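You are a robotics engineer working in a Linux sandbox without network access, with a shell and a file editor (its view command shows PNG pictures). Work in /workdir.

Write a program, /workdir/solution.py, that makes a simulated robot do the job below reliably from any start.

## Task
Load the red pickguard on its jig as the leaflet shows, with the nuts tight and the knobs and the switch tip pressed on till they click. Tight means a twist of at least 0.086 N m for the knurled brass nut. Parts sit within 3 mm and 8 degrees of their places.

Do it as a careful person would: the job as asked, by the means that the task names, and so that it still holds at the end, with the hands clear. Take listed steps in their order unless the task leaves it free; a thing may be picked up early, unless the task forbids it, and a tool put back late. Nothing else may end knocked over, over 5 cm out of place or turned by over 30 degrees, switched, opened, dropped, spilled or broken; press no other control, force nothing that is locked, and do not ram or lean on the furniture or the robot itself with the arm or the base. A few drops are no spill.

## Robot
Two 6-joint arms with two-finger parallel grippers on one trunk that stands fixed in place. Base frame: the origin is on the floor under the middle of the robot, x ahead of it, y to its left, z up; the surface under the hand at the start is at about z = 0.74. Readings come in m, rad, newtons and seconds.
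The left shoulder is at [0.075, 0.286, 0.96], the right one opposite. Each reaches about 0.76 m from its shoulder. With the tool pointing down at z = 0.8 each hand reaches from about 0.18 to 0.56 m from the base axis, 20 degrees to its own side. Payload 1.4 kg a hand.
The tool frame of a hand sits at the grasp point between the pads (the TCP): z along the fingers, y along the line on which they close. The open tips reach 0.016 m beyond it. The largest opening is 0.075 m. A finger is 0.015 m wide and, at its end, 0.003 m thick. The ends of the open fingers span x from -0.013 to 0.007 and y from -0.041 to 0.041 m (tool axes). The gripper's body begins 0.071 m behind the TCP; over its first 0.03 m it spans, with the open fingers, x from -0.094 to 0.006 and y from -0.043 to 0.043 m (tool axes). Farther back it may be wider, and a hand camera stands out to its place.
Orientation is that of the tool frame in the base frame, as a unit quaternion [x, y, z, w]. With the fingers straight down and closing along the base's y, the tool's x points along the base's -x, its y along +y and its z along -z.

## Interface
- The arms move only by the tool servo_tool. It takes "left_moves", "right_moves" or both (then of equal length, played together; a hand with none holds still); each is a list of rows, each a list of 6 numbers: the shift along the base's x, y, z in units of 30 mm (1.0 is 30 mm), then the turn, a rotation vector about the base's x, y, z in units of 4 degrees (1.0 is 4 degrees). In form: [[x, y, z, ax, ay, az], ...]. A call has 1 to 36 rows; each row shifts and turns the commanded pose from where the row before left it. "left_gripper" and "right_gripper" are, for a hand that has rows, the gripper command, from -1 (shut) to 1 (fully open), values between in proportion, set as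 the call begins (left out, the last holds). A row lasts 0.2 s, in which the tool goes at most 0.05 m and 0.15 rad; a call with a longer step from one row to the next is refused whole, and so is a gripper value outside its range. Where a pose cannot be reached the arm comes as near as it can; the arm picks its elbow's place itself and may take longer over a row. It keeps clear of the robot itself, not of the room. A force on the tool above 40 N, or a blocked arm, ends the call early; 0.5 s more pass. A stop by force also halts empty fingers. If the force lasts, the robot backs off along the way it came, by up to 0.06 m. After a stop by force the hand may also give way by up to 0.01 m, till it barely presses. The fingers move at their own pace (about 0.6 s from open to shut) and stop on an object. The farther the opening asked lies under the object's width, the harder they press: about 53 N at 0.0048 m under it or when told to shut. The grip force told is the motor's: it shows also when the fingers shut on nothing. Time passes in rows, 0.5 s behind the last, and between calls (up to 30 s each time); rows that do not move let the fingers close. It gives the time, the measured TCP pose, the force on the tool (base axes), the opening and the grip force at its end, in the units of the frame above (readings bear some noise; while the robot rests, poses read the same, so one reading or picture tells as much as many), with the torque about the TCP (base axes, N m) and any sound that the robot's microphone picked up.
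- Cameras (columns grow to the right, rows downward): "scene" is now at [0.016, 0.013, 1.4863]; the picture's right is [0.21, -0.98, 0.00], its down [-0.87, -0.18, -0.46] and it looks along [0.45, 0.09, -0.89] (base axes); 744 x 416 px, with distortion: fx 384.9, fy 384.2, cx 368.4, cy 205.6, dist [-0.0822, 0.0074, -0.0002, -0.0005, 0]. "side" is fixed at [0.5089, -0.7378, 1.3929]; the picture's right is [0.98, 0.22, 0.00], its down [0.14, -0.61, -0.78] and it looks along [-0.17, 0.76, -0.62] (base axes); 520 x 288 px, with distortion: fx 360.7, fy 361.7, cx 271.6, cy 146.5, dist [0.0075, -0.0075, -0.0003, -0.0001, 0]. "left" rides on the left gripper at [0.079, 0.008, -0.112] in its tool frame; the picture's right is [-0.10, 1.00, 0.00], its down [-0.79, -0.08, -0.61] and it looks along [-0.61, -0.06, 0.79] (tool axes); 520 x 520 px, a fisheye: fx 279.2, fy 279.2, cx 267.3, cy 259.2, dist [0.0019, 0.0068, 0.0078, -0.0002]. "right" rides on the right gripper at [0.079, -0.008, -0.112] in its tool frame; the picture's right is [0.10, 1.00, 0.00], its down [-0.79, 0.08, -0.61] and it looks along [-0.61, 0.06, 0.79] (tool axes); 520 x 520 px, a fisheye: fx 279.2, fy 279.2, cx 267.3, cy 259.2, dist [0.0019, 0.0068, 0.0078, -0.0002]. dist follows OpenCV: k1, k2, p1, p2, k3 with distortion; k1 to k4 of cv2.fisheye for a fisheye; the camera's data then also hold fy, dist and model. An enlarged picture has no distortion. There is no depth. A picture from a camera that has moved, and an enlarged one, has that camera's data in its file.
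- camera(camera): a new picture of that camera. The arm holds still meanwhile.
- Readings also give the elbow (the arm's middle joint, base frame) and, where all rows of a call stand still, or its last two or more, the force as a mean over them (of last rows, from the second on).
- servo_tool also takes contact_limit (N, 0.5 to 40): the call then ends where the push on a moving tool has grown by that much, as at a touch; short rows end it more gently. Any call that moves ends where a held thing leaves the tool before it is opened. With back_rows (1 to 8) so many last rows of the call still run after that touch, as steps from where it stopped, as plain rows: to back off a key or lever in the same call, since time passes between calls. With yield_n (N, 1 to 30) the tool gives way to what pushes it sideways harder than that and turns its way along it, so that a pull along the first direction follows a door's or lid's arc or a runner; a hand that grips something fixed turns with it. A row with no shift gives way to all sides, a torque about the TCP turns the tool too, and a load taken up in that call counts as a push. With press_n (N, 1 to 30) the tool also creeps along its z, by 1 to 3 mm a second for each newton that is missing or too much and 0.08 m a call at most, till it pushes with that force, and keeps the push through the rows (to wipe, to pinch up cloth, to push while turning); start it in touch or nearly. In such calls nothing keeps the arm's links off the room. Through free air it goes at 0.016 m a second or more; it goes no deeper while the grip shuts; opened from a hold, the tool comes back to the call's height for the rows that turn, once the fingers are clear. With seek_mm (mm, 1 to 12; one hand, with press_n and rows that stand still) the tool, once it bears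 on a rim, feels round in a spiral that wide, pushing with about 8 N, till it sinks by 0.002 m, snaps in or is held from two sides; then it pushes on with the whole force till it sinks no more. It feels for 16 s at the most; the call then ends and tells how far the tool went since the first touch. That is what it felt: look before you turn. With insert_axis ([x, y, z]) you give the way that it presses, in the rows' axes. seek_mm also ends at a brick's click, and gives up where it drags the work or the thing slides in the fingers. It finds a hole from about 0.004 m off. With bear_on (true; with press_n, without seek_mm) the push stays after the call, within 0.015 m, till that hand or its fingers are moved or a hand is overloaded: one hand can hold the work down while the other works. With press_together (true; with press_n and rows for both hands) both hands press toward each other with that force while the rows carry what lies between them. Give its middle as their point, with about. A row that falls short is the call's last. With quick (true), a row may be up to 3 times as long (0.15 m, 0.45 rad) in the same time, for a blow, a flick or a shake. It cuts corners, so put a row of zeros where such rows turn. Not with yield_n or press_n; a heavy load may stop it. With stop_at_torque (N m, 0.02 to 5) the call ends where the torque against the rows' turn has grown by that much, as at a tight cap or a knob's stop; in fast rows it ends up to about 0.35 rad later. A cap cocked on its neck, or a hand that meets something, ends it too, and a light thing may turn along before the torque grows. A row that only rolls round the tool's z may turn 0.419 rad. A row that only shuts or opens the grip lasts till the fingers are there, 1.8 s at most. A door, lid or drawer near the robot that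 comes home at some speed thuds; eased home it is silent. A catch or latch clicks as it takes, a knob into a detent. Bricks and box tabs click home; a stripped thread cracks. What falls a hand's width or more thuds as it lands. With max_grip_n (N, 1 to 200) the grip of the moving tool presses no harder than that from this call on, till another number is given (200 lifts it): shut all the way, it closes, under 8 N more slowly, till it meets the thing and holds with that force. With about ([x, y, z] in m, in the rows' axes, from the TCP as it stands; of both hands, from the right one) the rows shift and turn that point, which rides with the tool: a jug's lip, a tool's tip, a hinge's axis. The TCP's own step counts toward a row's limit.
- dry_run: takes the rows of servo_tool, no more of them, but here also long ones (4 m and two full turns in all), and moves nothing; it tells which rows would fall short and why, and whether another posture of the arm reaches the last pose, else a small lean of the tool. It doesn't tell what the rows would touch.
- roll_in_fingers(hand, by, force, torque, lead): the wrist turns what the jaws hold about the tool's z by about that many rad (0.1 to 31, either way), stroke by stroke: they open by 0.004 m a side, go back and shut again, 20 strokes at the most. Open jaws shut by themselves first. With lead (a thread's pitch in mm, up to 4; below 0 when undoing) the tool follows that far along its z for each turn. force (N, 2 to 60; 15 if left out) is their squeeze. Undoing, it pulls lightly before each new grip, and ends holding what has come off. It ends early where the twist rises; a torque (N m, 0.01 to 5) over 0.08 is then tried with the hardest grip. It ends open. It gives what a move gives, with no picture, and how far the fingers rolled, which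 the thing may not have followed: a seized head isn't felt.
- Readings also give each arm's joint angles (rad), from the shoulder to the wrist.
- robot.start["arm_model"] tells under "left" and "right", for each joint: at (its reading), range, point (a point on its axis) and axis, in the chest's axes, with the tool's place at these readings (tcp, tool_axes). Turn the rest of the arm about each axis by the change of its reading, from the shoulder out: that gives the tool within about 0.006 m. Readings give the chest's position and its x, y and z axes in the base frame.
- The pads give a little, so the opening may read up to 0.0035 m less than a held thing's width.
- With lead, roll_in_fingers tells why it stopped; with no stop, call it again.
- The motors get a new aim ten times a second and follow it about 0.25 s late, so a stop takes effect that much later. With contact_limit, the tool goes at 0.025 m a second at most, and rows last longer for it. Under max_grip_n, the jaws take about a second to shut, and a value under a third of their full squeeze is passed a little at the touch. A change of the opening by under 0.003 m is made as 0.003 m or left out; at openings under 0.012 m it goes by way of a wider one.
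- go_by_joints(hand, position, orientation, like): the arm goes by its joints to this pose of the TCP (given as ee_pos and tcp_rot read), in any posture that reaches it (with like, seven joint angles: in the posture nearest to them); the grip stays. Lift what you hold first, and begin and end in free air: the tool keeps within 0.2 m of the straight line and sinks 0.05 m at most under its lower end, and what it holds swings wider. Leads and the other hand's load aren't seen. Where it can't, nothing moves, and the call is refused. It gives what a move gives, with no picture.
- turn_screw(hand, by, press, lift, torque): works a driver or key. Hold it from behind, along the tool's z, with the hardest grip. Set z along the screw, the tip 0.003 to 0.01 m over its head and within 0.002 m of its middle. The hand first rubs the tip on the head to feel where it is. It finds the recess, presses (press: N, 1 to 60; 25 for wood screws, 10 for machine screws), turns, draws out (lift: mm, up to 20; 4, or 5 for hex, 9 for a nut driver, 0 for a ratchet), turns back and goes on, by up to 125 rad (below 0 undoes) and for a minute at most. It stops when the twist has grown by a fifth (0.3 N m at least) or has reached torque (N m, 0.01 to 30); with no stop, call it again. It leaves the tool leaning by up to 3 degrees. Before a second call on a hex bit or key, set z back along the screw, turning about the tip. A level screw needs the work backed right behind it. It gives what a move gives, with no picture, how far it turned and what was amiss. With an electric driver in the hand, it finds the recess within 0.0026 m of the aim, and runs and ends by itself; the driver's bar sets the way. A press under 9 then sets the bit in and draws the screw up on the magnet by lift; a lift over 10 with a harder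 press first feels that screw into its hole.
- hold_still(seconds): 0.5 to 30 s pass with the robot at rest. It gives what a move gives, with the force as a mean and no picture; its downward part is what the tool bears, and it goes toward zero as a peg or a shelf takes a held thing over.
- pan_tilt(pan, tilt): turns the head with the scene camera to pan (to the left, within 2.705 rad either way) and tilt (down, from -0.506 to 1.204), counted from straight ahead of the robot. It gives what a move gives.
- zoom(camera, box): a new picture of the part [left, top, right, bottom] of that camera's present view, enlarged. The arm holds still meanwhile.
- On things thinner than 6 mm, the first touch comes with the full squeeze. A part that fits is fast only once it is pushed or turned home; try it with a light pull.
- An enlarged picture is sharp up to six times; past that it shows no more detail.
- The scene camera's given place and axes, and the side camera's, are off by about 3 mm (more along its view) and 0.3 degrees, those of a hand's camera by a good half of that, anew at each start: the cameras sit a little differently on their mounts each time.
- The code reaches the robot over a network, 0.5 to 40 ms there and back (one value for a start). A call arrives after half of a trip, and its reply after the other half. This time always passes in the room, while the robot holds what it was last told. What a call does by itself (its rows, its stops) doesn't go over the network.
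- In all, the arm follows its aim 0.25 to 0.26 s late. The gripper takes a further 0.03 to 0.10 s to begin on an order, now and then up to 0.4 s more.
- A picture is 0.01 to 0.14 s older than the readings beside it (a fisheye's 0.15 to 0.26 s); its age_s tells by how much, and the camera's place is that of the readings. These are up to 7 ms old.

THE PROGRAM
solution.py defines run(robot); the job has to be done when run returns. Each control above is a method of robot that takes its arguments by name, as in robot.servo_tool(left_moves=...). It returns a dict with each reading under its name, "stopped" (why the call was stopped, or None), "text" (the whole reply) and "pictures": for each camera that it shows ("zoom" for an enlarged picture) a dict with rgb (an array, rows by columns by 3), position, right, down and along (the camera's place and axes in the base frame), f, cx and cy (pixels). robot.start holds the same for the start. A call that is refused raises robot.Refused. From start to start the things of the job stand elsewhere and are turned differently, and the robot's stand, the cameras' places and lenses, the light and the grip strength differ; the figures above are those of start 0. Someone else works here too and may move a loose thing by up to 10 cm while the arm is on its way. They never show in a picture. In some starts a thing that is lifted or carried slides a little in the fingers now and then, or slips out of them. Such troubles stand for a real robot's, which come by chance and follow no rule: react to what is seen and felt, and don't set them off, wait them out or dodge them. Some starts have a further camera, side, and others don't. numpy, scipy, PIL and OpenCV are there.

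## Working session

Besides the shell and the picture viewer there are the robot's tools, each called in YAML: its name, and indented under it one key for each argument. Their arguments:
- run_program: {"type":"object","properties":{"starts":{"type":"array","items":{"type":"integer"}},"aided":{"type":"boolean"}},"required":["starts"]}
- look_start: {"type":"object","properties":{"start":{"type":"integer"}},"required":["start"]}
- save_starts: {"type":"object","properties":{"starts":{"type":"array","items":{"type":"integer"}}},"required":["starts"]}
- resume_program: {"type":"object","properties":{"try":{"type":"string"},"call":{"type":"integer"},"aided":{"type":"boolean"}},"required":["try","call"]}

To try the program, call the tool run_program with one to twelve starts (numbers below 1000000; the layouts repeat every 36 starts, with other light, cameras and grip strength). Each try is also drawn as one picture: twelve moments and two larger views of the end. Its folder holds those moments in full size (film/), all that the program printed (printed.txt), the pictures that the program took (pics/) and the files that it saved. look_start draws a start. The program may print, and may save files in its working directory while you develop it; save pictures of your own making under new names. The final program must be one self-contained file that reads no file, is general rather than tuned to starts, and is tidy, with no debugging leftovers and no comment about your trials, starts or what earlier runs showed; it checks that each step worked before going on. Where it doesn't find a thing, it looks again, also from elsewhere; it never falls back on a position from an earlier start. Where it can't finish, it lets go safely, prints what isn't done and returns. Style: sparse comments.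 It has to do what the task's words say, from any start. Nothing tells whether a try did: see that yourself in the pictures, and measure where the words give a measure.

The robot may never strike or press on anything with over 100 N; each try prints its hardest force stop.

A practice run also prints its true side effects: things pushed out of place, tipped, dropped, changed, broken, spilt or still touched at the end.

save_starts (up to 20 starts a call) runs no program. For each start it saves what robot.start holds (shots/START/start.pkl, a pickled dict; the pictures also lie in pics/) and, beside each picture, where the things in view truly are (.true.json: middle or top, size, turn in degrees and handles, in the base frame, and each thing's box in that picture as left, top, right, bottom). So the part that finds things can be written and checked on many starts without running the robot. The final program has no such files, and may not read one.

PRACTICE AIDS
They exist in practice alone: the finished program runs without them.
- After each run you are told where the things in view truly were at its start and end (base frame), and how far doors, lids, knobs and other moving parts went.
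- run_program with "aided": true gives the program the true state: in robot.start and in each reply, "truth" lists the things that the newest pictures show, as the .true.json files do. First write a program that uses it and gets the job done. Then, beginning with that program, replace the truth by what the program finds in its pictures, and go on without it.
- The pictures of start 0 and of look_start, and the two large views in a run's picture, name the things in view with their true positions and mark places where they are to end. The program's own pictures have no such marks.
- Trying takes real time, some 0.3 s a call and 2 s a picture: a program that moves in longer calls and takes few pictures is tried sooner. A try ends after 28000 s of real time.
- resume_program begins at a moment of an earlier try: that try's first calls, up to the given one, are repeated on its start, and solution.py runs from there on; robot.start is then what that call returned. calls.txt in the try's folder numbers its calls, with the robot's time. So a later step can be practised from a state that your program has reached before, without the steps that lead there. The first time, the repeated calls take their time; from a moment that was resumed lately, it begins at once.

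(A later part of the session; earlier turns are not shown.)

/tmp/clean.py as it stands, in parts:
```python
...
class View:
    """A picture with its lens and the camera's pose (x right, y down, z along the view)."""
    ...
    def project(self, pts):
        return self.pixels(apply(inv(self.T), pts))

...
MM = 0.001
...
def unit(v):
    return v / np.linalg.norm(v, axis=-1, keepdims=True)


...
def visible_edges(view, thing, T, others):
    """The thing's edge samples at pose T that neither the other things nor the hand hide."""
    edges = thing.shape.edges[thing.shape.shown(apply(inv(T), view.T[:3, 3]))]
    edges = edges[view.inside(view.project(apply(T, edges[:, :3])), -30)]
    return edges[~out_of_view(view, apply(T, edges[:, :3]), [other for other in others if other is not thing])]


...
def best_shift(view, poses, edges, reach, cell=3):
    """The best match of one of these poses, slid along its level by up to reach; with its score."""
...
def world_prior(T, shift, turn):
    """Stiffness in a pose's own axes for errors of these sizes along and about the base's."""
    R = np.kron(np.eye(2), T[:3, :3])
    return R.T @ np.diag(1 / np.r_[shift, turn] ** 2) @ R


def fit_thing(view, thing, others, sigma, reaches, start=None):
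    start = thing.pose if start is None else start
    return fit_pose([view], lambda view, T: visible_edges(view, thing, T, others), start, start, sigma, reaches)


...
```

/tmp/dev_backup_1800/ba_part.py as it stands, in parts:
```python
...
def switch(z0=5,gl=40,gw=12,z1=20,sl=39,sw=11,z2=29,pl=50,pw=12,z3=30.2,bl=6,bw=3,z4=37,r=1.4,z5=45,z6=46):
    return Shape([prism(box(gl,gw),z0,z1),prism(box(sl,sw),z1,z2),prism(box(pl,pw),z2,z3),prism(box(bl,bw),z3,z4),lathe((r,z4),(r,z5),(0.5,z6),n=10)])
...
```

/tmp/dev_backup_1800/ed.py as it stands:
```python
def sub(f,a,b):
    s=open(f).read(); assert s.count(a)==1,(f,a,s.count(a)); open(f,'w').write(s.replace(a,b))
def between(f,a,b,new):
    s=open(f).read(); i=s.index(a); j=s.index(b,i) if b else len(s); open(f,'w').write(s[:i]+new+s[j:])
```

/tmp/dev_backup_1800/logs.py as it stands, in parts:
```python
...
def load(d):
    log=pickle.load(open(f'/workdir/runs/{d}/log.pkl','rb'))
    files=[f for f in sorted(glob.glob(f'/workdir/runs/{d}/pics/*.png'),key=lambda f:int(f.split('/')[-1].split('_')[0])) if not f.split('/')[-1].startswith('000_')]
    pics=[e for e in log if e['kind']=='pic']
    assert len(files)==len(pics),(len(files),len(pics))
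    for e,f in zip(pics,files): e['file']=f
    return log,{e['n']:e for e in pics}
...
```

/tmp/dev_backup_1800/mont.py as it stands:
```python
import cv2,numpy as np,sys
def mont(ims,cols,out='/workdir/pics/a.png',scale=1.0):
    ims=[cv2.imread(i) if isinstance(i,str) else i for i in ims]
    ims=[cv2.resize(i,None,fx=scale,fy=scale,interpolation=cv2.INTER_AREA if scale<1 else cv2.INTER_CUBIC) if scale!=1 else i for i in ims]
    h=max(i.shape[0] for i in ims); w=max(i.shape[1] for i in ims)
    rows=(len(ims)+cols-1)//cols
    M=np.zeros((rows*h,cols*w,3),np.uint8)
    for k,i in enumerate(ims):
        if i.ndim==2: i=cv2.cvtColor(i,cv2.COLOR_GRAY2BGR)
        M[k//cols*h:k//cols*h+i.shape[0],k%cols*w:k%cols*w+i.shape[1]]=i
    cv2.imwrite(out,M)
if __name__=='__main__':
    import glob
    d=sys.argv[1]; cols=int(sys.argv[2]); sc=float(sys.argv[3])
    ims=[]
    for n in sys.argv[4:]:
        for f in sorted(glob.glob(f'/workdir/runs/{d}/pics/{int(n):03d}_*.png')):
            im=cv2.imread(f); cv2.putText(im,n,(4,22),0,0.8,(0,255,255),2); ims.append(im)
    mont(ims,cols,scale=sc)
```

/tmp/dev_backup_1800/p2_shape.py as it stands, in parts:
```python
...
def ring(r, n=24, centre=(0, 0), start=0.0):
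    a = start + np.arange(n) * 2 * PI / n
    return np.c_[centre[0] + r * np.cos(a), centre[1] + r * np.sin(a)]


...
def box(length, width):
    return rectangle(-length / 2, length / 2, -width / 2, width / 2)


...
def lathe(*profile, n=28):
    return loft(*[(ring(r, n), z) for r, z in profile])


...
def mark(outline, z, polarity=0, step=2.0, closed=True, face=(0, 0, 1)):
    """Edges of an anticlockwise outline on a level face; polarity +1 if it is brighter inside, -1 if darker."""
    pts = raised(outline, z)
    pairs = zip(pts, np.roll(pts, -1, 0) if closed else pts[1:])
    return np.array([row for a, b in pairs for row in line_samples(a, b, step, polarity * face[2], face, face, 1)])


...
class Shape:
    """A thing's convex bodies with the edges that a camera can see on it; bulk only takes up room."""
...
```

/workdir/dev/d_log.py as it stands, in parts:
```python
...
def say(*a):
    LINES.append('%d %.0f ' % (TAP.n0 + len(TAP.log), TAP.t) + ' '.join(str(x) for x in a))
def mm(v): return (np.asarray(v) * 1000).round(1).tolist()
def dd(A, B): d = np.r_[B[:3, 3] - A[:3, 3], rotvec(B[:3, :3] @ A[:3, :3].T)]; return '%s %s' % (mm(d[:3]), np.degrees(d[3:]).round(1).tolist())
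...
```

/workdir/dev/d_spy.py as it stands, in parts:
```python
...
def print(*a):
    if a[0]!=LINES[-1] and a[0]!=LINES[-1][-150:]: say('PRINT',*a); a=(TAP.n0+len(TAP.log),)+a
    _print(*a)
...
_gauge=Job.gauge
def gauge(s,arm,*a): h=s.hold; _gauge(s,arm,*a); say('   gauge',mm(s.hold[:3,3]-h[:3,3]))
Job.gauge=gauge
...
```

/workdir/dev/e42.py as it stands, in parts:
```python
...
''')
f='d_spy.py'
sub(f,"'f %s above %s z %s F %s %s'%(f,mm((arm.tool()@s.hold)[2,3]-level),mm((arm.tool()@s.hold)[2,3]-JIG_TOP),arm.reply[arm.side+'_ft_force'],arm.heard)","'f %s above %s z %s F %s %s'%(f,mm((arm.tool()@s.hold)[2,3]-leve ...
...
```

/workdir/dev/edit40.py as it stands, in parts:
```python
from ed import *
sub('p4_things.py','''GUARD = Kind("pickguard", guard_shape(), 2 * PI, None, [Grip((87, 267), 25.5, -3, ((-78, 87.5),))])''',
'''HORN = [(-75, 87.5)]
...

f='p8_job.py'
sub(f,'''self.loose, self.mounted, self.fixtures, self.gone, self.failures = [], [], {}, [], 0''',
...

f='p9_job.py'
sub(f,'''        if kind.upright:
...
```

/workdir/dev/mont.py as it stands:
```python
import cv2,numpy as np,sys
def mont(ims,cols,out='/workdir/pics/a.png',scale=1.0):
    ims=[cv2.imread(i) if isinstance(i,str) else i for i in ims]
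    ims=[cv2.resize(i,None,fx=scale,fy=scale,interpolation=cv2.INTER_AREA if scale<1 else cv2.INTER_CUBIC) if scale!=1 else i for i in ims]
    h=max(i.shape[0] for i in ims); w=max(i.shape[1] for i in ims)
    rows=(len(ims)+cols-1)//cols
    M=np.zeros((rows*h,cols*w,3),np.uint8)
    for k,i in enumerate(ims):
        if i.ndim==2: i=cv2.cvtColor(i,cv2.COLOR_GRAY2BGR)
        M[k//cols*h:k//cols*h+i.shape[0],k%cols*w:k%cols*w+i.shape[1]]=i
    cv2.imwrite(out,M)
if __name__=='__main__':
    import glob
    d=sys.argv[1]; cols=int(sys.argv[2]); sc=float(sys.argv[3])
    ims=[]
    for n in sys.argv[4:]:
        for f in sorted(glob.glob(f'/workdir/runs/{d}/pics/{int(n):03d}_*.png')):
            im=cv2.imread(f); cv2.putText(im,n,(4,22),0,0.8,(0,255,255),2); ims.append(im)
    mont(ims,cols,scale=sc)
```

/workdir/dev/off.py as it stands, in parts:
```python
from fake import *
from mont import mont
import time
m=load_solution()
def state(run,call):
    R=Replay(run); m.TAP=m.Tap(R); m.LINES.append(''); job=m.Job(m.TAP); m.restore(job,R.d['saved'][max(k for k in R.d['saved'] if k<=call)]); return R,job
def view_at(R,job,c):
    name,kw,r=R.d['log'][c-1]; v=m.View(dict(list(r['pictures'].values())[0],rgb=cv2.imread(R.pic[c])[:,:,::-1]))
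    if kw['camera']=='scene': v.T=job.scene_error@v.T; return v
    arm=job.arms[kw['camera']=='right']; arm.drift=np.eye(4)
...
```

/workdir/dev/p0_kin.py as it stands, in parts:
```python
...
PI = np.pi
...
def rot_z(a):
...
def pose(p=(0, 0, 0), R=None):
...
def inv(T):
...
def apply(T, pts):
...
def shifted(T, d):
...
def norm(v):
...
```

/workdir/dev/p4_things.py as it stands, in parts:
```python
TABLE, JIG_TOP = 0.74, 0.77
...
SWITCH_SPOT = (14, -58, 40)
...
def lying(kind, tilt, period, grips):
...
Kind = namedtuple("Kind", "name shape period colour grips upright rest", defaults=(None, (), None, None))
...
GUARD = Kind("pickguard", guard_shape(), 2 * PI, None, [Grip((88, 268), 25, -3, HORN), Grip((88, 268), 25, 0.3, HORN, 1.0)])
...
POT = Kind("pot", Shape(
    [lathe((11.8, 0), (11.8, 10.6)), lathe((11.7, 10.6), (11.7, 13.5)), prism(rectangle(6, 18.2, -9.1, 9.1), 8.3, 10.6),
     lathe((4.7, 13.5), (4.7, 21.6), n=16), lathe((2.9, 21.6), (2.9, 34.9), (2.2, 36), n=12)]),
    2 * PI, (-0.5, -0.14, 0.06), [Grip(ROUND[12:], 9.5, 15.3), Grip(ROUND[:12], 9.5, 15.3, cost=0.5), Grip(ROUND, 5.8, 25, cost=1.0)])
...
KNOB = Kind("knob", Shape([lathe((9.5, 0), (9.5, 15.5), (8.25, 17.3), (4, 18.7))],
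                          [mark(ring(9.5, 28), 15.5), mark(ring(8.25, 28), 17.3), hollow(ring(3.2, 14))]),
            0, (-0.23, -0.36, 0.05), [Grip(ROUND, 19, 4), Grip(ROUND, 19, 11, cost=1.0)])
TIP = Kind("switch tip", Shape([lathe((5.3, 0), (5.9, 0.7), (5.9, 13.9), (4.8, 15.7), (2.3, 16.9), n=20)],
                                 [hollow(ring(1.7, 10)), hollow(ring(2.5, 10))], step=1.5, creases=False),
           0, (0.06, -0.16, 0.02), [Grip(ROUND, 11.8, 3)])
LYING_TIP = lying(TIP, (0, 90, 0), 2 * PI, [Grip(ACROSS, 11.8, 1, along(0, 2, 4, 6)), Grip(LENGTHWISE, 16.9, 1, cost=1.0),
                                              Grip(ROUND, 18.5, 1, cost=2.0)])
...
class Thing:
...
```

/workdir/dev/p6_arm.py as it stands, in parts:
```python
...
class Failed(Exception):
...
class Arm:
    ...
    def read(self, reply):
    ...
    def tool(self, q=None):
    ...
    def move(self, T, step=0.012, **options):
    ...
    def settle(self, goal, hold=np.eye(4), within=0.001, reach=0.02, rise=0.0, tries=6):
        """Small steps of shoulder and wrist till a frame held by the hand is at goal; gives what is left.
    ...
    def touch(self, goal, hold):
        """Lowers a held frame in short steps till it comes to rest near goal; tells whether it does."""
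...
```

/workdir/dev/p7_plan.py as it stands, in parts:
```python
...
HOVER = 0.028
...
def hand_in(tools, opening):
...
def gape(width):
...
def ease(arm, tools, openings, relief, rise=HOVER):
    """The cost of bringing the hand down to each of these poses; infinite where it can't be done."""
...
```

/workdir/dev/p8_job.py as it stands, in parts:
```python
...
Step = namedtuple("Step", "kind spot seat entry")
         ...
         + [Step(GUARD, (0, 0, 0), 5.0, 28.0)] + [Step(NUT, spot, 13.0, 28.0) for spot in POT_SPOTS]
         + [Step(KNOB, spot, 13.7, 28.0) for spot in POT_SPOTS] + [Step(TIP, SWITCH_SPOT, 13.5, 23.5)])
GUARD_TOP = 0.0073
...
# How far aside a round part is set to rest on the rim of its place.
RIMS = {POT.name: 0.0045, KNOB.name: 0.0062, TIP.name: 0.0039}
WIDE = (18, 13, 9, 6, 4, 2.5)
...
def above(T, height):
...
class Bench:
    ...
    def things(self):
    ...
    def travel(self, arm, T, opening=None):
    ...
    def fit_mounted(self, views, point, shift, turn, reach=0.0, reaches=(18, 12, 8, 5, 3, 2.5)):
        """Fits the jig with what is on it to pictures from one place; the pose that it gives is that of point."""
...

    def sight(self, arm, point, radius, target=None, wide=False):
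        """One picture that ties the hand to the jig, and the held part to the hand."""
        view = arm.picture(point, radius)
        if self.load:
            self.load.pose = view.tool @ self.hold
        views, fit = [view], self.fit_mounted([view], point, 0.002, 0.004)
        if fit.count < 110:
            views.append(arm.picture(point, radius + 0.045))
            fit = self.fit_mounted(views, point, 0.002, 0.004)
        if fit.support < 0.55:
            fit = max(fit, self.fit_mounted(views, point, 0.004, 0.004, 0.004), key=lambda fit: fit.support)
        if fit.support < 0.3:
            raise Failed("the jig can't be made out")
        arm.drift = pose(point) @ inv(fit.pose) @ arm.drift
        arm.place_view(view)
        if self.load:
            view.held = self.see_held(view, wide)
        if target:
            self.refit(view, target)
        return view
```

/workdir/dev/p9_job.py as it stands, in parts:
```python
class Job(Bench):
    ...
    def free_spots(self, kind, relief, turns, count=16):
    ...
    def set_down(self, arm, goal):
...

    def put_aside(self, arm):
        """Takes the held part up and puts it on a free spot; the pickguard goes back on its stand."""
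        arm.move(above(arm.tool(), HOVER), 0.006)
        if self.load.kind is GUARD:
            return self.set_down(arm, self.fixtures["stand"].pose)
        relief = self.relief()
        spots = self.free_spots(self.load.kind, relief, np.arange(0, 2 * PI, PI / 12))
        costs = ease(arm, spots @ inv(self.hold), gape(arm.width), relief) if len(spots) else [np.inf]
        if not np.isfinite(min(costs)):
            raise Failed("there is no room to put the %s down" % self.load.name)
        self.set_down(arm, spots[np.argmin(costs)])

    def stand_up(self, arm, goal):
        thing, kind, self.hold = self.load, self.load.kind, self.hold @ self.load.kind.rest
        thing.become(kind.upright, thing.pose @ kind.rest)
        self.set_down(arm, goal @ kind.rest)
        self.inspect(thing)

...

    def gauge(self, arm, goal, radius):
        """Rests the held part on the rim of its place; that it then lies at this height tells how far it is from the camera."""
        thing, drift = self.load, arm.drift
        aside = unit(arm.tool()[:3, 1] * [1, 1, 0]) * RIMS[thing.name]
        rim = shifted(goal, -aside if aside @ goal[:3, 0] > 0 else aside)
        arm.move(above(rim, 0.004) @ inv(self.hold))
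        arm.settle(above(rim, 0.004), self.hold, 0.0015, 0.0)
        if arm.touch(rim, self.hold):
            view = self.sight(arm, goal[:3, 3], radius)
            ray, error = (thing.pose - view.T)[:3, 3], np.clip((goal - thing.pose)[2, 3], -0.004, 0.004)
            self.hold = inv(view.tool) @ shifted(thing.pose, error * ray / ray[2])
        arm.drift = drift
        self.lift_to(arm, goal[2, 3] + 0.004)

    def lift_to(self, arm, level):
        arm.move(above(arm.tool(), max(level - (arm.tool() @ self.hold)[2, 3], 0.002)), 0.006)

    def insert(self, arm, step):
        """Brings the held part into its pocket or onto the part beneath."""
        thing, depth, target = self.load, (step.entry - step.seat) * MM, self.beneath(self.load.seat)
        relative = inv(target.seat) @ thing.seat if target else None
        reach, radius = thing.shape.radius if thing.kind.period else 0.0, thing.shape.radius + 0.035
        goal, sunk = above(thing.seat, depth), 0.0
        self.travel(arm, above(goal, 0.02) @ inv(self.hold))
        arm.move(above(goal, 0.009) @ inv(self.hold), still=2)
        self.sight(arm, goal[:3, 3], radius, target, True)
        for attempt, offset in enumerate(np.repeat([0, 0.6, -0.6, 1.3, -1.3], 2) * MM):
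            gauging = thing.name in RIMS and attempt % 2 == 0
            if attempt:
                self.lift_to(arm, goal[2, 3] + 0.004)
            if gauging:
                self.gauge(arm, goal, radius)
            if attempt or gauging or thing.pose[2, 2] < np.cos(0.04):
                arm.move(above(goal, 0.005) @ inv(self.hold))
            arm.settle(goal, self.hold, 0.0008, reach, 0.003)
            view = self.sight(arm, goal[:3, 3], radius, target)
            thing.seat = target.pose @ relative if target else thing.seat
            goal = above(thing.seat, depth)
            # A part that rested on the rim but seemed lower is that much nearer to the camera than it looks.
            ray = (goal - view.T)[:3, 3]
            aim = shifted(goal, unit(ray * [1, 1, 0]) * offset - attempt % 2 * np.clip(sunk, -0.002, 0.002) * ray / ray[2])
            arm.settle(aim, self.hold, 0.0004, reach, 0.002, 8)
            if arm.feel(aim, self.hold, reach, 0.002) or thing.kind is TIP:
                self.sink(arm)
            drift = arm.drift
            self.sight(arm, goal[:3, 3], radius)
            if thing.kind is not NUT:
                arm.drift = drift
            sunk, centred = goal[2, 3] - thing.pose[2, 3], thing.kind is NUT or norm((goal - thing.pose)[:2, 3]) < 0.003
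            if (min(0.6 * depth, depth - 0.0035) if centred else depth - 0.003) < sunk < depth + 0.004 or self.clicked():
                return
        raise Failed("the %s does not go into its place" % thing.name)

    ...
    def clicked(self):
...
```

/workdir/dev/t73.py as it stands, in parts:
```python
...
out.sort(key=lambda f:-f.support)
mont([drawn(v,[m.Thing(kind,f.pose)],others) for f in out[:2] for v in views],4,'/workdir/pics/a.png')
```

```bash
cd /workdir/dev; cat > t74.py <<'E'
from off import *
import glob,re
ims=[]; data=[]
for f in sorted(glob.glob('../runs/039_*/trace.txt')+glob.glob('../runs/041_*/trace.txt')):
    run=f.split('/')[2]; L=open(f).read().split('\n'); i=[k for k,l in enumerate(L) if 'STEP 18' in l]
    if not i or '149' in run: continue
    c=[int(l.split()[0]) for l in L[i[0]:] if 'fit refit' in l][0]
    R,job=state(run,c)
    if R.d['log'][c-2][0]=='zoom': c-=1
    v=view_at(R,job,c); sw=[t for t in job.mounted if t.name=='switch'][0]; p=m.apply(sw.pose,[0,0,0.0375])
    fit=job.fit_mounted([view_at(R,job,k) for k in (c,c+1) if R.d['log'][k-1][0]=='zoom'],p,0.004,0.004,0.004); D=m.pose(p)@m.inv(fit.pose); v.T=D@v.T; v.tool=D@v.tool
    u=v.project(p); s=v.f[0]/m.norm(p-v.T[:3,3])*0.009; M=np.array([[150/s,0,150-u[0]*150/s],[0,150/s,150-u[1]*150/s]])
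    im=cv2.warpAffine(np.ascontiguousarray(v.rgb[:,:,::-1]),M,(300,300),flags=cv2.INTER_CUBIC); im=(255*(im/255.)**0.7).astype(np.uint8)
    e=m.visible_edges(v,sw,sw.pose,job.things())
    for q in v.project(m.apply(sw.pose,e[:,:3]))@M[:,:2].T+M[:,2]: cv2.circle(im,(int(q[0]*16),int(q[1]*16)),16,(0,255,0),-1,cv2.LINE_AA,4)
    cv2.putText(im,run[9:]+' %.2f'%fit.support,(4,22),0,0.6,(0,255,255),2); ims.append(im)
    v.arm=None; data.append((run,v,sw.pose,[(t.kind.name,t.pose) for t in job.mounted]))
pickle.dump([(r,v.__dict__,P,T) for r,v,P,T in data],open('lever.pkl','wb'))
mont(ims,5,'/workdir/pics/a.png')
E
timeout 550 python t74.py
```

```text
(no output)
```

View /workdir/pics/a.png

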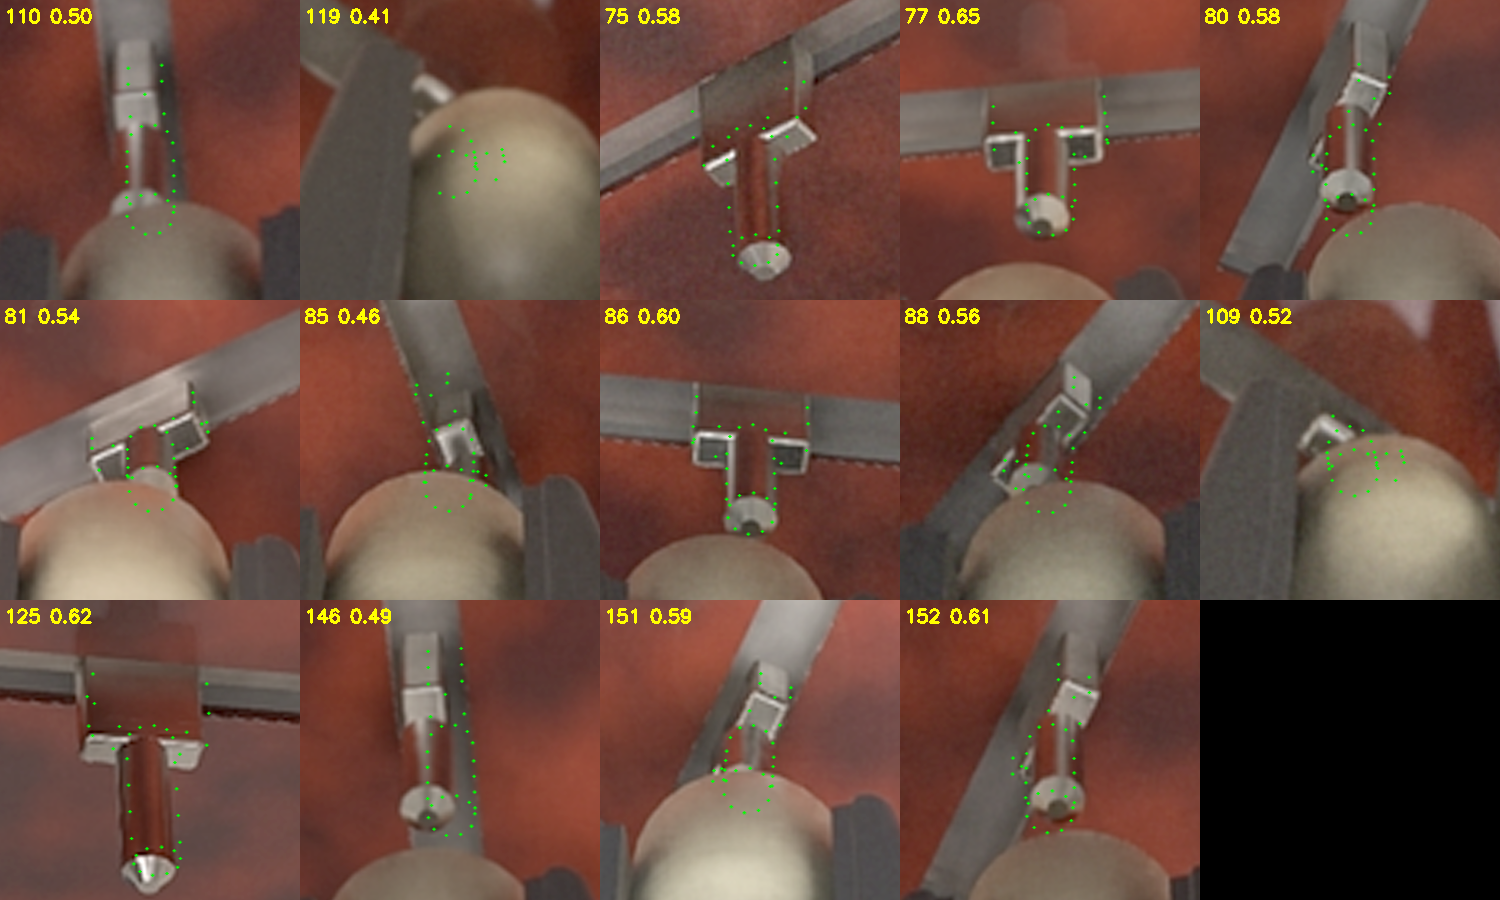

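```bash
cd /workdir/dev; sed -n '/^def mark/,/^class Shape/p' p2_shape.py | head -40; sed -n '/^class Shape/,$p' p2_shape.py; cat > t75.py <<'E'
from off import *
K={k.name:k for k in m.KINDS}; ims=[]
zc=float(sys.argv[1])
LEVER=m.Shape([],[m.mark(m.ring(1.45,24),zc,1,0.4),m.mark(m.box(6.7,2.1),36.8,1,1.0)],bulk=[m.lathe((1.4,36.8),(1.4,zc-0.1),n=10)])
for run,d,P,T in pickle.load(open('lever.pkl','rb')):
    if run[9:] not in ('75','77','80','86','125','146','152','88','81','110'): continue
    v=m.View.__new__(m.View); v.__dict__.update(d); v.call=None; things=[m.Thing(K[n],p) for n,p in T if n!='switch']
    t=m.Thing(m.Kind('lever',LEVER,0),P)
    s,T0=m.best_shift(v,[P],lambda v,T:m.visible_edges(v,t,T,things),0.0025,1)
    f=m.fit_thing(v,t,things,m.world_prior(T0,[0.001,0.001,0.00005],[0.0005,0.0005,0.01]),(3,2.5,2.5),T0); t.pose=f.pose
    print(run,round(s,2),round(f.support,2),f.count,m.mm((f.pose-P)[:3,3]),round(v.f[0]/m.norm(P[:3,3]-v.T[:3,3])/1000,1))
    p=m.apply(P,[0,0,0.0395]); u=v.project(p); s=v.f[0]/m.norm(p-v.T[:3,3])*0.008; M=np.array([[150/s,0,150-u[0]*150/s],[0,150/s,150-u[1]*150/s]])
    im=cv2.warpAffine(np.ascontiguousarray(v.rgb[:,:,::-1]),M,(300,300),flags=cv2.INTER_CUBIC); im=(255*(im/255.)**0.7).astype(np.uint8)
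    e=m.visible_edges(v,t,t.pose,things)
    for q in v.project(m.apply(t.pose,e[:,:3]))@M[:,:2].T+M[:,2]: cv2.circle(im,(int(q[0]*16),int(q[1]*16)),16,(0,255,0),-1,cv2.LINE_AA,4)
    cv2.putText(im,run[9:],(4,22),0,0.6,(0,255,255),2); ims.append(im)
mont(ims,5,'/workdir/pics/a.png')
E
timeout 550 python t75.py 45.0
```

```text
def mark(outline, z, polarity=0, step=2.0, closed=True, face=(0, 0, 1)):
    """Edges of an anticlockwise outline on a level face; polarity +1 if it is brighter inside, -1 if darker."""
    pts = raised(outline, z)
    pairs = zip(pts, np.roll(pts, -1, 0) if closed else pts[1:])
    return np.array([row for a, b in pairs for row in line_samples(a, b, step, polarity * face[2], face, face, 1)])


def side_normals(body):
    return unit(np.cross(np.roll(body, -1, 1)[:-1] - body[:-1], body[1:] - body[:-1]))


def body_edges(body, step, creases):
    n = body.shape[1]
    faces = np.vstack([np.tile([0, 0, -1.0], (1, n, 1)), side_normals(body), np.tile([0, 0, 1.0], (1, n, 1))])
    rows = []
    for level, pts in enumerate(body):
        for i in range(n):
            pairs = [(pts[(i + 1) % n], faces[level, i], faces[level + 1, i])]
            if level + 1 < len(body):
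                pairs.append((body[level + 1, i], faces[level + 1, i - 1], faces[level + 1, i]))
            for end, one, two in pairs:
                rows += line_samples(pts[i], end, step, 0, one, two, creases and one @ two < 0.6)
    return np.array(rows)


class Solid:
    """A convex body as the planes round it, from its corners in mm."""

    def __init__(self, corners):
        self.corners = np.reshape(corners, (-1, 3)) * MM
        planes = np.unique(ConvexHull(self.corners).equations.round(7), axis=0)
        self.normals, self.offsets = planes[:, :3], -planes[:, 3]

    def distance(self, pts):
        return (pts @ self.normals.T - self.offsets).max(-1)

    def hides(self, eye, pts, grow=-0.00005):
        depth = self.offsets + grow - pts @ self.normals.T
        speed = (eye - pts) @ self.normals.T
        speed[np.abs(speed) < 1e-12] = 1e-12
class Shape:
    """A thing's convex bodies with the edges that a camera can see on it; bulk only takes up room."""

    def __init__(self, bodies, marks=(), bulk=(), step=2.0, creases=True):
        self.solids = [Solid(body) for body in list(bodies) + list(bulk)]
        self.marks = list(marks)
        self.edges = np.vstack([body_edges(body, step, creases) for body in bodies] + self.marks)
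        self.measure()

    def measure(self):
        self.corners = np.vstack([solid.corners for solid in self.solids])
        self.centre = (self.corners.min(0) + self.corners.max(0)) / 2
        self.radius = np.linalg.norm(self.corners - self.centre, axis=1).max()

    def moved(self, T):
        shape = copy(self)
        shape.solids = [Solid(apply(T, solid.corners) / MM) for solid in self.solids]
        shape.edges = self.edges.copy()
        for k in (0, 3, 7, 10):
            shape.edges[:, k:k + 3] = self.edges[:, k:k + 3] @ T[:3, :3].T + (k == 0) * T[:3, 3]
        shape.measure()
        return shape

    def hides(self, eye, pts, grow=-0.00005):
        hidden = np.zeros(len(pts), bool)
        near = np.linalg.norm(np.cross(unit(pts - eye), self.centre - eye), axis=1) < self.radius + 0.002
        if near.any():
            hidden[near] = np.any([solid.hides(eye, pts[near], grow) for solid in self.solids], 0)
        return hidden

    def shown(self, eye):
        """Which edge samples can be seen from this point in the shape's own axes."""
        e = self.edges
        one, two = (((eye - e[:, :3]) * e[:, k:k + 3]).sum(1) > 0 for k in (7, 10))
        keep = np.flatnonzero((one != two) | (one & (e[:, 13] > 0)))
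        return keep[~self.hides(eye, e[keep, :3])]Traceback (most recent call last):
  File "/workdir/dev/t75.py", line 10, in <module>
    f=m.fit_thing(v,t,things,m.world_prior(T0,[0.001,0.001,0.00005],[0.0005,0.0005,0.01]),(3,2.5,2.5),T0); t.pose=f.pose
  File "/workdir/solution.py", line 752, in fit_thing
    return fit_pose([view], lambda view, T: visible_edges(view, thing, T, others), start, start, sigma, reaches)
  File "/workdir/solution.py", line 2430, in fit_pose
    say('   fit', who, 'sup %.2f n %d' % (f.support, f.count), dd(prior, f.pose))
    ~~~^^^^^^^^^^^^^^^^^^^^^^^^^^^^^^^^^^^^^^^^^^^^^^^^^^^^^^^^^^^^^^^^^^^^^^^^^^
  File "/workdir/solution.py", line 2420, in say
    LINES.append('%d %.0f ' % (TAP.n0 + len(TAP.log), TAP.t) + ' '.join(str(x) for x in a))
                               ^^^^^^
AttributeError: 'NoneType' object has no attribute 'n0'
```

View /workdir/pics/a.png

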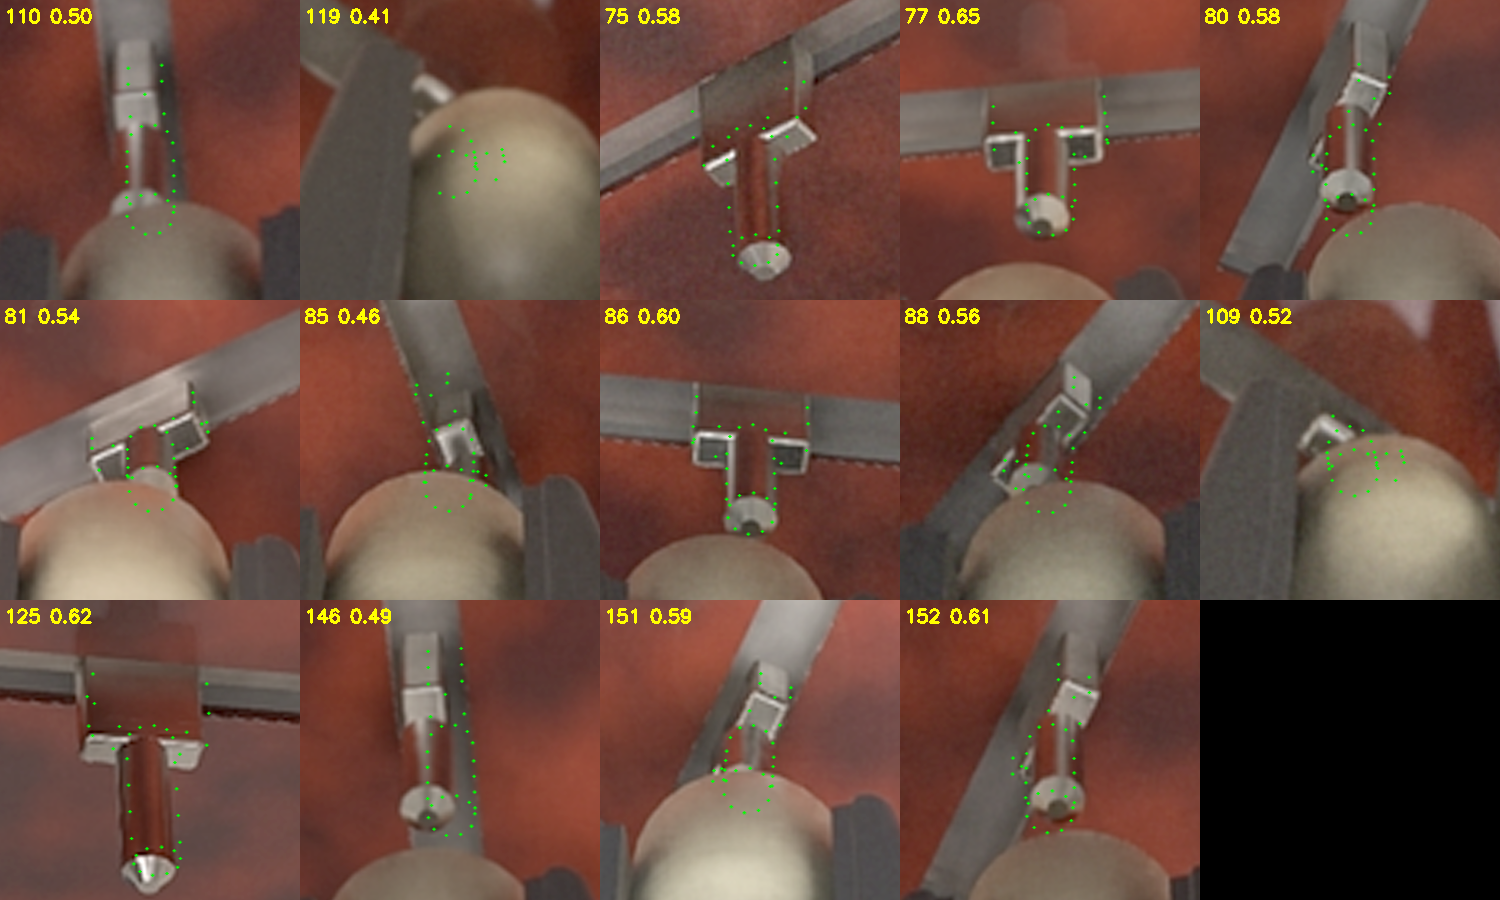

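```bash
cd /workdir/dev; sed -i 's/^zc=float/m.say=lambda *a:None\nzc=float/' t75.py; timeout 550 python t75.py 45.0
```

```text
039_start110 0.4 0.47 32 [0.3, -0.8, 0.0] 4.3
039_start75 0.67 0.78 37 [0.6, -0.8, 0.0] 4.4
039_start77 0.45 0.63 38 [-0.3, -0.3, 0.0] 4.3
039_start80 0.47 0.69 35 [-0.5, -1.4, 0.0] 4.3
039_start81 0.34 0.46 37 [0.0, -0.1, 0.0] 4.3
039_start86 0.47 0.61 38 [0.2, -0.3, 0.0] 4.4
039_start88 0.35 0.49 37 [0.7, -0.3, 0.0] 4.3
041_start125 0.62 0.76 38 [0.5, -1.0, 0.0] 4.4
041_start146 0.54 0.68 32 [0.4, -1.5, 0.0] 4.3
041_start152 0.5 0.67 35 [-0.7, -0.5, 0.0] 4.2
```

View /workdir/pics/a.png

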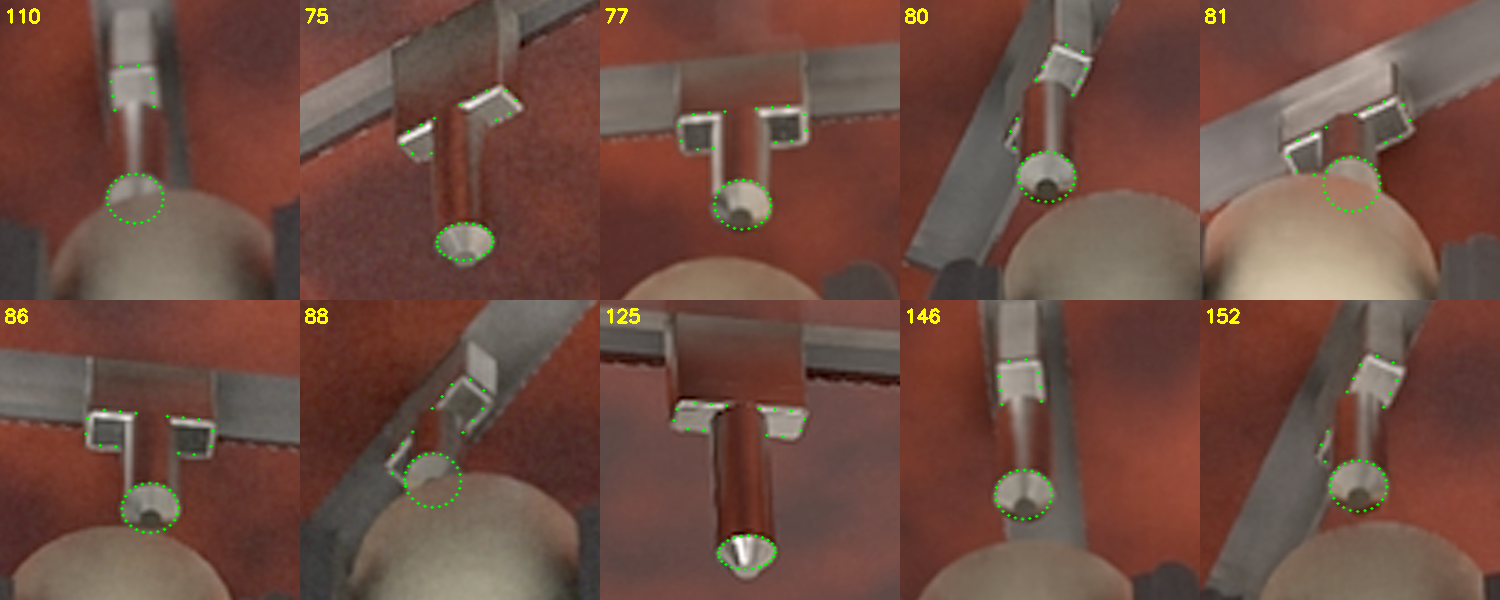

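```bash
cd /workdir/dev; for r in ../runs/039*/ ../runs/041*/; do awk '/STEP 18/{f=1} f&&/fit check_seated/{print $4,$6,$8,$9,$10,$11}' $r/trace.txt; done | paste -d'|' - - - ; python - <<'E'
from ed import *
sub('p4_things.py','LYING_TIP = lying(','''LEVER = Kind("lever", Shape([], [mark(ring(1.4, 24), 45, 1, 0.4), mark(box(7, 2.3), 36.9, 1, 1.0)], bulk=[lathe((1.4, 37), (1.4, 44.9), n=10)]), PI)
LYING_TIP = lying(''')
sub('p8_job.py','Step(TIP, SWITCH_SPOT, 13.5, 23.5)','Step(TIP, SWITCH_SPOT, 13.0, 22.5)')
sub('p8_job.py','RIMS = {POT.name: 0.0045, KNOB.name: 0.0062, TIP.name: 0.0039}','''RIMS = {POT.name: 0.0045, KNOB.name: 0.0062, TIP.name: 0.0035}
# Where a part is tried in turn, in mm away from the camera and aside.
OFFSETS = np.vstack([np.outer([0, 0, 0.6, 0.6, -0.6, -0.6], [1, 0]), ring(1.4, 6)]) * MM''')
sub('p8_job.py','''    def sight(self, arm''','''    def find_lever(self, view, switch):
        """Corrects the switch's place by the bright end of its lever, which the pickguard may have pushed aside."""
        lever, others = Thing(LEVER, switch.pose), [thing for thing in self.things() if thing is not switch]
        start = best_shift(view, [lever.pose], lambda view, T: visible_edges(view, lever, T, others), 0.0025, 1)[1]
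        if start is not None:
            fit = fit_thing(view, lever, others, world_prior(start, [0.001, 0.001, 0.00005], [0.0005] * 3), (3, 2.5, 2.5), start)
            if fit.support > 0.45 and fit.count > 20:
                switch.pose = fit.pose

    def sight(self, arm''')
between('p9_job.py','    def gauge(self','    def lift_to','''    def gauge(self, arm, goal, radius, lowered):
        """Rests the held part on the rim of its place; that it then lies at this height tells how far it is from the camera.

        Gives how much lower it hangs than was thought at first, which so far was put at lowered."""
        thing, drift, width = self.load, arm.drift, RIMS[self.load.name]
        aside = unit(arm.tool()[:3, 1] * [1, 1, 0]) * width
        rim = shifted(goal, -aside if aside @ goal[:3, 0] > 0 else aside)
        arm.move(above(rim, 0.004) @ inv(self.hold))
        arm.settle(above(rim, 0.004), self.hold, 0.2 * width, 0.0)
        if arm.touch(rim, self.hold):
            view = self.sight(arm, goal[:3, 3], radius)
            ray, total = (thing.pose - view.T)[:3, 3], lowered + (thing.pose - goal)[2, 3]
            total *= -0.7 * width < total < 0.005
            self.hold, lowered = inv(view.tool) @ shifted(thing.pose, (lowered - total) * ray / ray[2]), total
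        arm.drift = drift
        self.lift_to(arm, goal[2, 3] + 0.004)
        return lowered

''')
sub('p9_job.py','''        goal, sunk = above(thing.seat, depth), 0.0
        self.travel(arm, above(goal, 0.02) @ inv(self.hold))
''','''        goal, sunk, lowered = above(thing.seat, depth), 0.0, 0.0
        self.travel(arm, above(goal, 0.02) @ inv(self.hold))
        if thing.kind is TIP:
            arm.move(shifted(above(goal, 0.014), -0.012 * unit(arm.tool()[:3, 0] * [1, 1, 0])) @ inv(self.hold), still=2)
            self.find_lever(self.sight(arm, goal[:3, 3], radius), target)
''')
sub('p9_job.py','enumerate(np.repeat([0, 0.6, -0.6, 1.3, -1.3], 2) * MM)','enumerate(OFFSETS)')
sub('p9_job.py','''                self.gauge(arm, goal, radius)
''','''                lowered = self.gauge(arm, goal, radius, lowered)
''')
sub('p9_job.py','''aim = shifted(goal, unit(ray * [1, 1, 0]) * offset - attempt''','''aim = shifted(goal, rot_z(np.arctan2(ray[1], ray[0]))[:, :2] @ offset - attempt''')
sub('p9_job.py','''            if (min(0.6 * depth, depth - 0.0035) if centred else depth - 0.003) < sunk < depth + 0.004 or self.clicked():''','''            enough = depth - 0.003 if not centred else 0.0035 if thing.kind is TIP else min(0.6 * depth, depth - 0.0035)
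            if enough < sunk < depth + 0.004 or self.clicked():''')
between('p9_job.py','    def put_aside(self','    def stand_up','''    def put_aside(self, arm):
        """Takes the held part up and puts it on a free spot; the pickguard goes back on its stand."""
        self.lift_to(arm, min((arm.tool() @ self.hold)[2, 3] + HOVER, JIG_TOP + 0.05))
        if self.load.kind is GUARD:
            return self.set_down(arm, self.fixtures["stand"].pose)
        relief, lowest = self.relief(), hand_in(inv(self.hold)[None], gape(arm.width))[0, :, 2].min()
        spots = pose((0, 0, max(0.001 - lowest, 0))) @ self.free_spots(self.load.kind, relief, np.arange(0, 2 * PI, PI / 12))
        costs = ease(arm, spots @ inv(self.hold), gape(arm.width), relief) if len(spots) else [np.inf]
        if not np.isfinite(min(costs)):
            raise Failed("there is no room to put the %s down" % self.load.name)
        self.set_down(arm, spots[np.argmin(costs)])

''')
sub('d_spy.py',"def gauge(s,arm,*a): h=s.hold; _gauge(s,arm,*a); say('   gauge',mm(s.hold[:3,3]-h[:3,3]))","def gauge(s,arm,*a): h=s.hold; r=_gauge(s,arm,*a); say('   gauge',mm(s.hold[:3,3]-h[:3,3])); return r\nspy(Job,'find_lever',lambda s,r,v,t:'LEVER '+dd(t.seat,t.pose))")
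E
./tr.sh 041_start144 790 990 190 | grep -v "fit match\|fit see_held\| move \|settle\|fit fit_m\|survey\|look_round\|fit find_large" | head -80
```

```text
check_seated 0.63 38 [-0.2, -0.5, 0.9]|check_seated 0.72 38 [1.3, -0.6, 0.9]|check_seated 0.76 42 [-0.0, 0.8, 1.0]
check_seated 0.77 40 [-0.8, 0.6, 1.3]|check_seated 0.77 38 [-0.6, -1.3, 0.5]|check_seated 0.58 38 [0.3, -0.5, 0.9]
check_seated 0.84 38 [1.5, 0.2, 1.4]|check_seated 0.83 38 [-0.4, 0.4, 1.5]|check_seated 0.85 38 [0.2, -1.1, 1.9]
check_seated 0.76 38 [0.2, -0.1, 1.9]|check_seated 0.79 38 [0.1, -1.8, 1.4]|check_seated 0.60 40 [0.2, -1.5, -0.1]
check_seated 0.85 38 [-0.1, -1.1, 1.6]||
795 grip (1) 13.8
796 swing (1) True -0.41 twist 0.02 w 13.8 [-0.7,-0.2,-0.8] [0.0,0.1,0.3]
797 swing (1) True -0.41 twist 0.03 w 13.8 [-0.7,0.0,-1.2] [-0.1,-0.2,0.1]
798 swing (1) True -0.41 twist 0.03 w 13.8 [-0.4,0.3,-1.1] [-0.3,-0.1,0.6]
799 swing (1) True -0.41 twist 0.11 w 13.8 [-0.2,0.3,-1.3] [-0.2,-0.2,0.8]
800 swing (1) True -0.41 twist 0.13 w 13.8 [0.3,0.1,-1.1] [-0.4,-0.1,1.4]
801 swing (1) True -0.41 twist 0.19 w 13.8 [0.6,-0.3,-1.0] [-0.2,-0.3,1.8]
802 swing (1) True -0.41 twist 0.34 w 13.8 [0.7,-0.5,-0.8] [-0.1,-0.8,2.3]
805 steady_twist (3) 0.223
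807 grip (1) 25.0
810 sight (2) 
810 fit check_seated sup 0.56 n 65 [0.3,-0.1,1.6] [-0.1,-0.7,0.0]
810 fit refit sup 0.53 n 65 [0.0,-0.1,0.0] [0.0,-0.0,0.0]
810 check_seated (2) SEATED nut [0.0,-0.1,-4.1] [0.0,-0.0,-60.1]
810 STEP 13 nut
812 ! servo_tool right hand out of reach,approached as far as the arm can: row 29 (row 29: the arm would meet the robot's body; short by 0.006 m and 0.0 rad)
812 FAILED Failed('the right arm was stopped on its way')
812 PRINT Trouble: the right arm was stopped on its way
815 grip (1) 10.9
833 at_rest (0) lying nut [246.8,-24.4,785.4] tilt 0 sup 0.56
836 fit fitted sup 0.22 n 118 [0.5,-0.4,2.9] [-2.9,-0.7,0.3]
836 fit fitted sup 0.23 n 138 [0.3,-0.6,1.1] [1.4,-0.3,-0.8]
836 fit fitted sup 0.22 n 136 [0.2,-0.5,0.0] [-0.9,-1.1,-0.0]
836 fit fitted sup 0.23 n 140 [0.6,-0.6,1.1] [2.1,-2.7,-0.7]
836 fit fitted sup 0.23 n 137 [0.1,0.3,0.6] [4.1,3.1,-0.3]
836 fit fitted sup 0.24 n 152 [1.1,-0.5,1.1] [1.1,-4.2,0.1]
836 fit fitted sup 0.26 n 147 [0.6,0.2,0.3] [3.5,1.5,-0.3]
836 fit fitted sup 0.30 n 54 [0.3,0.3,0.4] [-2.2,-2.2,0.9]
836 fit fitted sup 0.25 n 145 [0.3,-0.1,1.3] [1.7,0.0,0.5]
836 fit fitted sup 0.24 n 147 [0.9,0.2,-1.1] [6.0,-2.7,-2.4]
836 fit fitted sup 0.25 n 143 [0.6,-0.5,1.9] [3.7,1.4,0.6]
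836 fit fitted sup 0.24 n 146 [0.8,0.1,-0.3] [5.5,-0.7,-2.0]
836 fit fitted sup 0.30 n 149 [0.8,0.2,0.8] [2.3,-3.2,-3.5]
836 fit fitted sup 0.25 n 146 [0.6,0.0,-0.2] [-0.8,-4.0,-3.2]
836 fit fitted sup 0.30 n 22 [0.3,-1.3,0.7] [-0.3,0.5,-0.4]
836 fit fitted sup 0.36 n 25 [-0.3,-0.2,-0.4] [1.5,-1.6,0.5]
836 fit fitted sup 0.23 n 145 [1.3,-0.2,1.1] [0.6,-11.5,-5.4]
836 fit fitted sup 0.18 n 151 [0.1,0.6,-0.6] [2.7,-0.6,-2.2]
836 fit fitted sup 0.23 n 51 [0.4,-0.4,0.0] [2.4,-2.8,2.6]
836 fit fitted sup 0.27 n 90 [0.3,1.0,-1.1] [4.6,-0.4,0.5]
836 fit fitted sup 0.33 n 154 [-0.2,0.4,-1.5] [-1.1,-3.1,-5.3]
836 fit fitted sup 0.26 n 100 [0.5,-0.8,3.1] [-0.3,-3.6,4.9]
836 fit fitted sup 0.25 n 48 [-0.2,0.5,0.7] [1.9,-0.2,-0.4]
836 fit fitted sup 0.27 n 145 [-0.2,-0.1,0.5] [-0.9,-1.2,-0.8]
836 fit fitted sup 0.27 n 91 [0.8,0.3,-0.5] [3.2,-0.2,0.9]
836 fit fitted sup 0.32 n 156 [-0.5,0.0,0.4] [5.4,0.2,-0.6]
836 fit fitted sup 0.25 n 74 [0.5,-0.3,-1.5] [-2.1,1.3,1.2]
836 fit fitted sup 0.25 n 114 [-0.0,-0.3,-0.2] [-1.7,-0.3,4.2]
836 fit fitted sup 0.30 n 156 [0.3,1.1,1.3] [0.8,4.1,-10.2]
836 fit fitted sup 0.33 n 156 [0.4,4.1,-2.4] [0.2,6.4,-0.4]
836 fit fitted sup 0.29 n 116 [-0.0,0.4,0.1] [2.0,0.0,-0.2]
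836 fit fitted sup 0.29 n 91 [-0.0,0.1,0.9] [0.8,-5.6,-2.6]
836 fit fitted sup 0.25 n 87 [0.3,-0.3,0.2] [0.3,1.0,3.3]
836 fit fitted sup 0.23 n 79 [0.7,-0.4,0.9] [0.5,0.0,1.8]
836 fit fitted sup 0.22 n 7 [-0.4,0.5,0.4] [-0.1,0.0,0.0]
836 fit fitted sup 0.25 n 92 [0.8,0.1,0.4] [-1.9,1.8,3.0]
836 fit fitted sup 0.25 n 92 [0.3,-0.5,1.1] [1.0,-0.0,1.7]
836 fit fitted sup 0.21 n 85 [0.5,0.5,1.5] [-1.3,0.2,-0.0]
836 fit fitted sup 0.25 n 90 [1.3,-0.8,1.7] [-2.7,2.0,0.5]
836 fit fitted sup 0.26 n 94 [0.4,-0.3,-0.3] [1.5,-0.5,-0.7]
836 fit fitted sup 0.19 n 92 [0.4,0.2,0.1] [2.9,-0.2,5.1]
836 fit fitted sup 0.22 n 84 [0.1,-0.1,-0.1] [-2.2,1.4,-2.6]
836 fit fitted sup 0.25 n 89 [0.7,-0.6,0.9] [3.4,2.6,3.6]
836 fit fitted sup 0.21 n 67 [0.1,0.1,0.6] [1.2,-1.5,-0.8]
836 fit fitted sup 0.24 n 87 [0.5,-1.4,1.8] [2.5,2.0,2.6]
836 fit fitted sup 0.30 n 85 [0.0,-0.2,0.8] [2.0,2.3,2.1]
836 fit fitted sup 0.29 n 87 [0.4,-0.4,1.3] [1.0,0.8,0.4]
836 fit fitted sup 0.23 n 90 [0.7,-0.1,-1.5] [1.6,0.4,1.9]
836 fit fitted sup 0.30 n 93 [1.2,-0.7,2.4] [4.6,-0.0,1.3]
836 fit fitted sup 0.31 n 81 [1.3,-0.6,1.9] [0.8,0.4,0.0]
836 fit fitted sup 0.28 n 91 [-0.1,-0.5,1.7] [7.3,-0.8,1.8]
836 fit fitted sup 0.28 n 91 [1.0,-0.2,0.5] [-1.0,-1.5,-1.5]
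836 fit fitted sup 0.27 n 83 [0.8,-1.6,3.2] [1.0,-0.6,0.4]
836 fit fitted sup 0.31 n 63 [0.2,-0.4,1.8] [4.5,-2.7,1.0]
836 fit fitted sup 0.30 n 82 [-0.1,-0.1,1.3] [2.4,-1.4,-0.7]
836 fit fitted sup 0.31 n 87 [0.9,-0.2,0.4] [1.5,-0.2,-0.4]
836 fit fitted sup 0.30 n 87 [0.8,-0.2,0.4] [1.2,-1.8,0.2]
836 fit fitted sup 0.31 n 80 [1.1,-0.9,1.1] [2.1,-1.6,-0.3]
836 fit fitted sup 0.30 n 88 [1.1,-0.7,0.1] [1.5,-2.0,-0.7]
836 fit fitted sup 0.31 n 85 [0.8,-0.2,0.2] [2.4,-0.3,-1.1]
```

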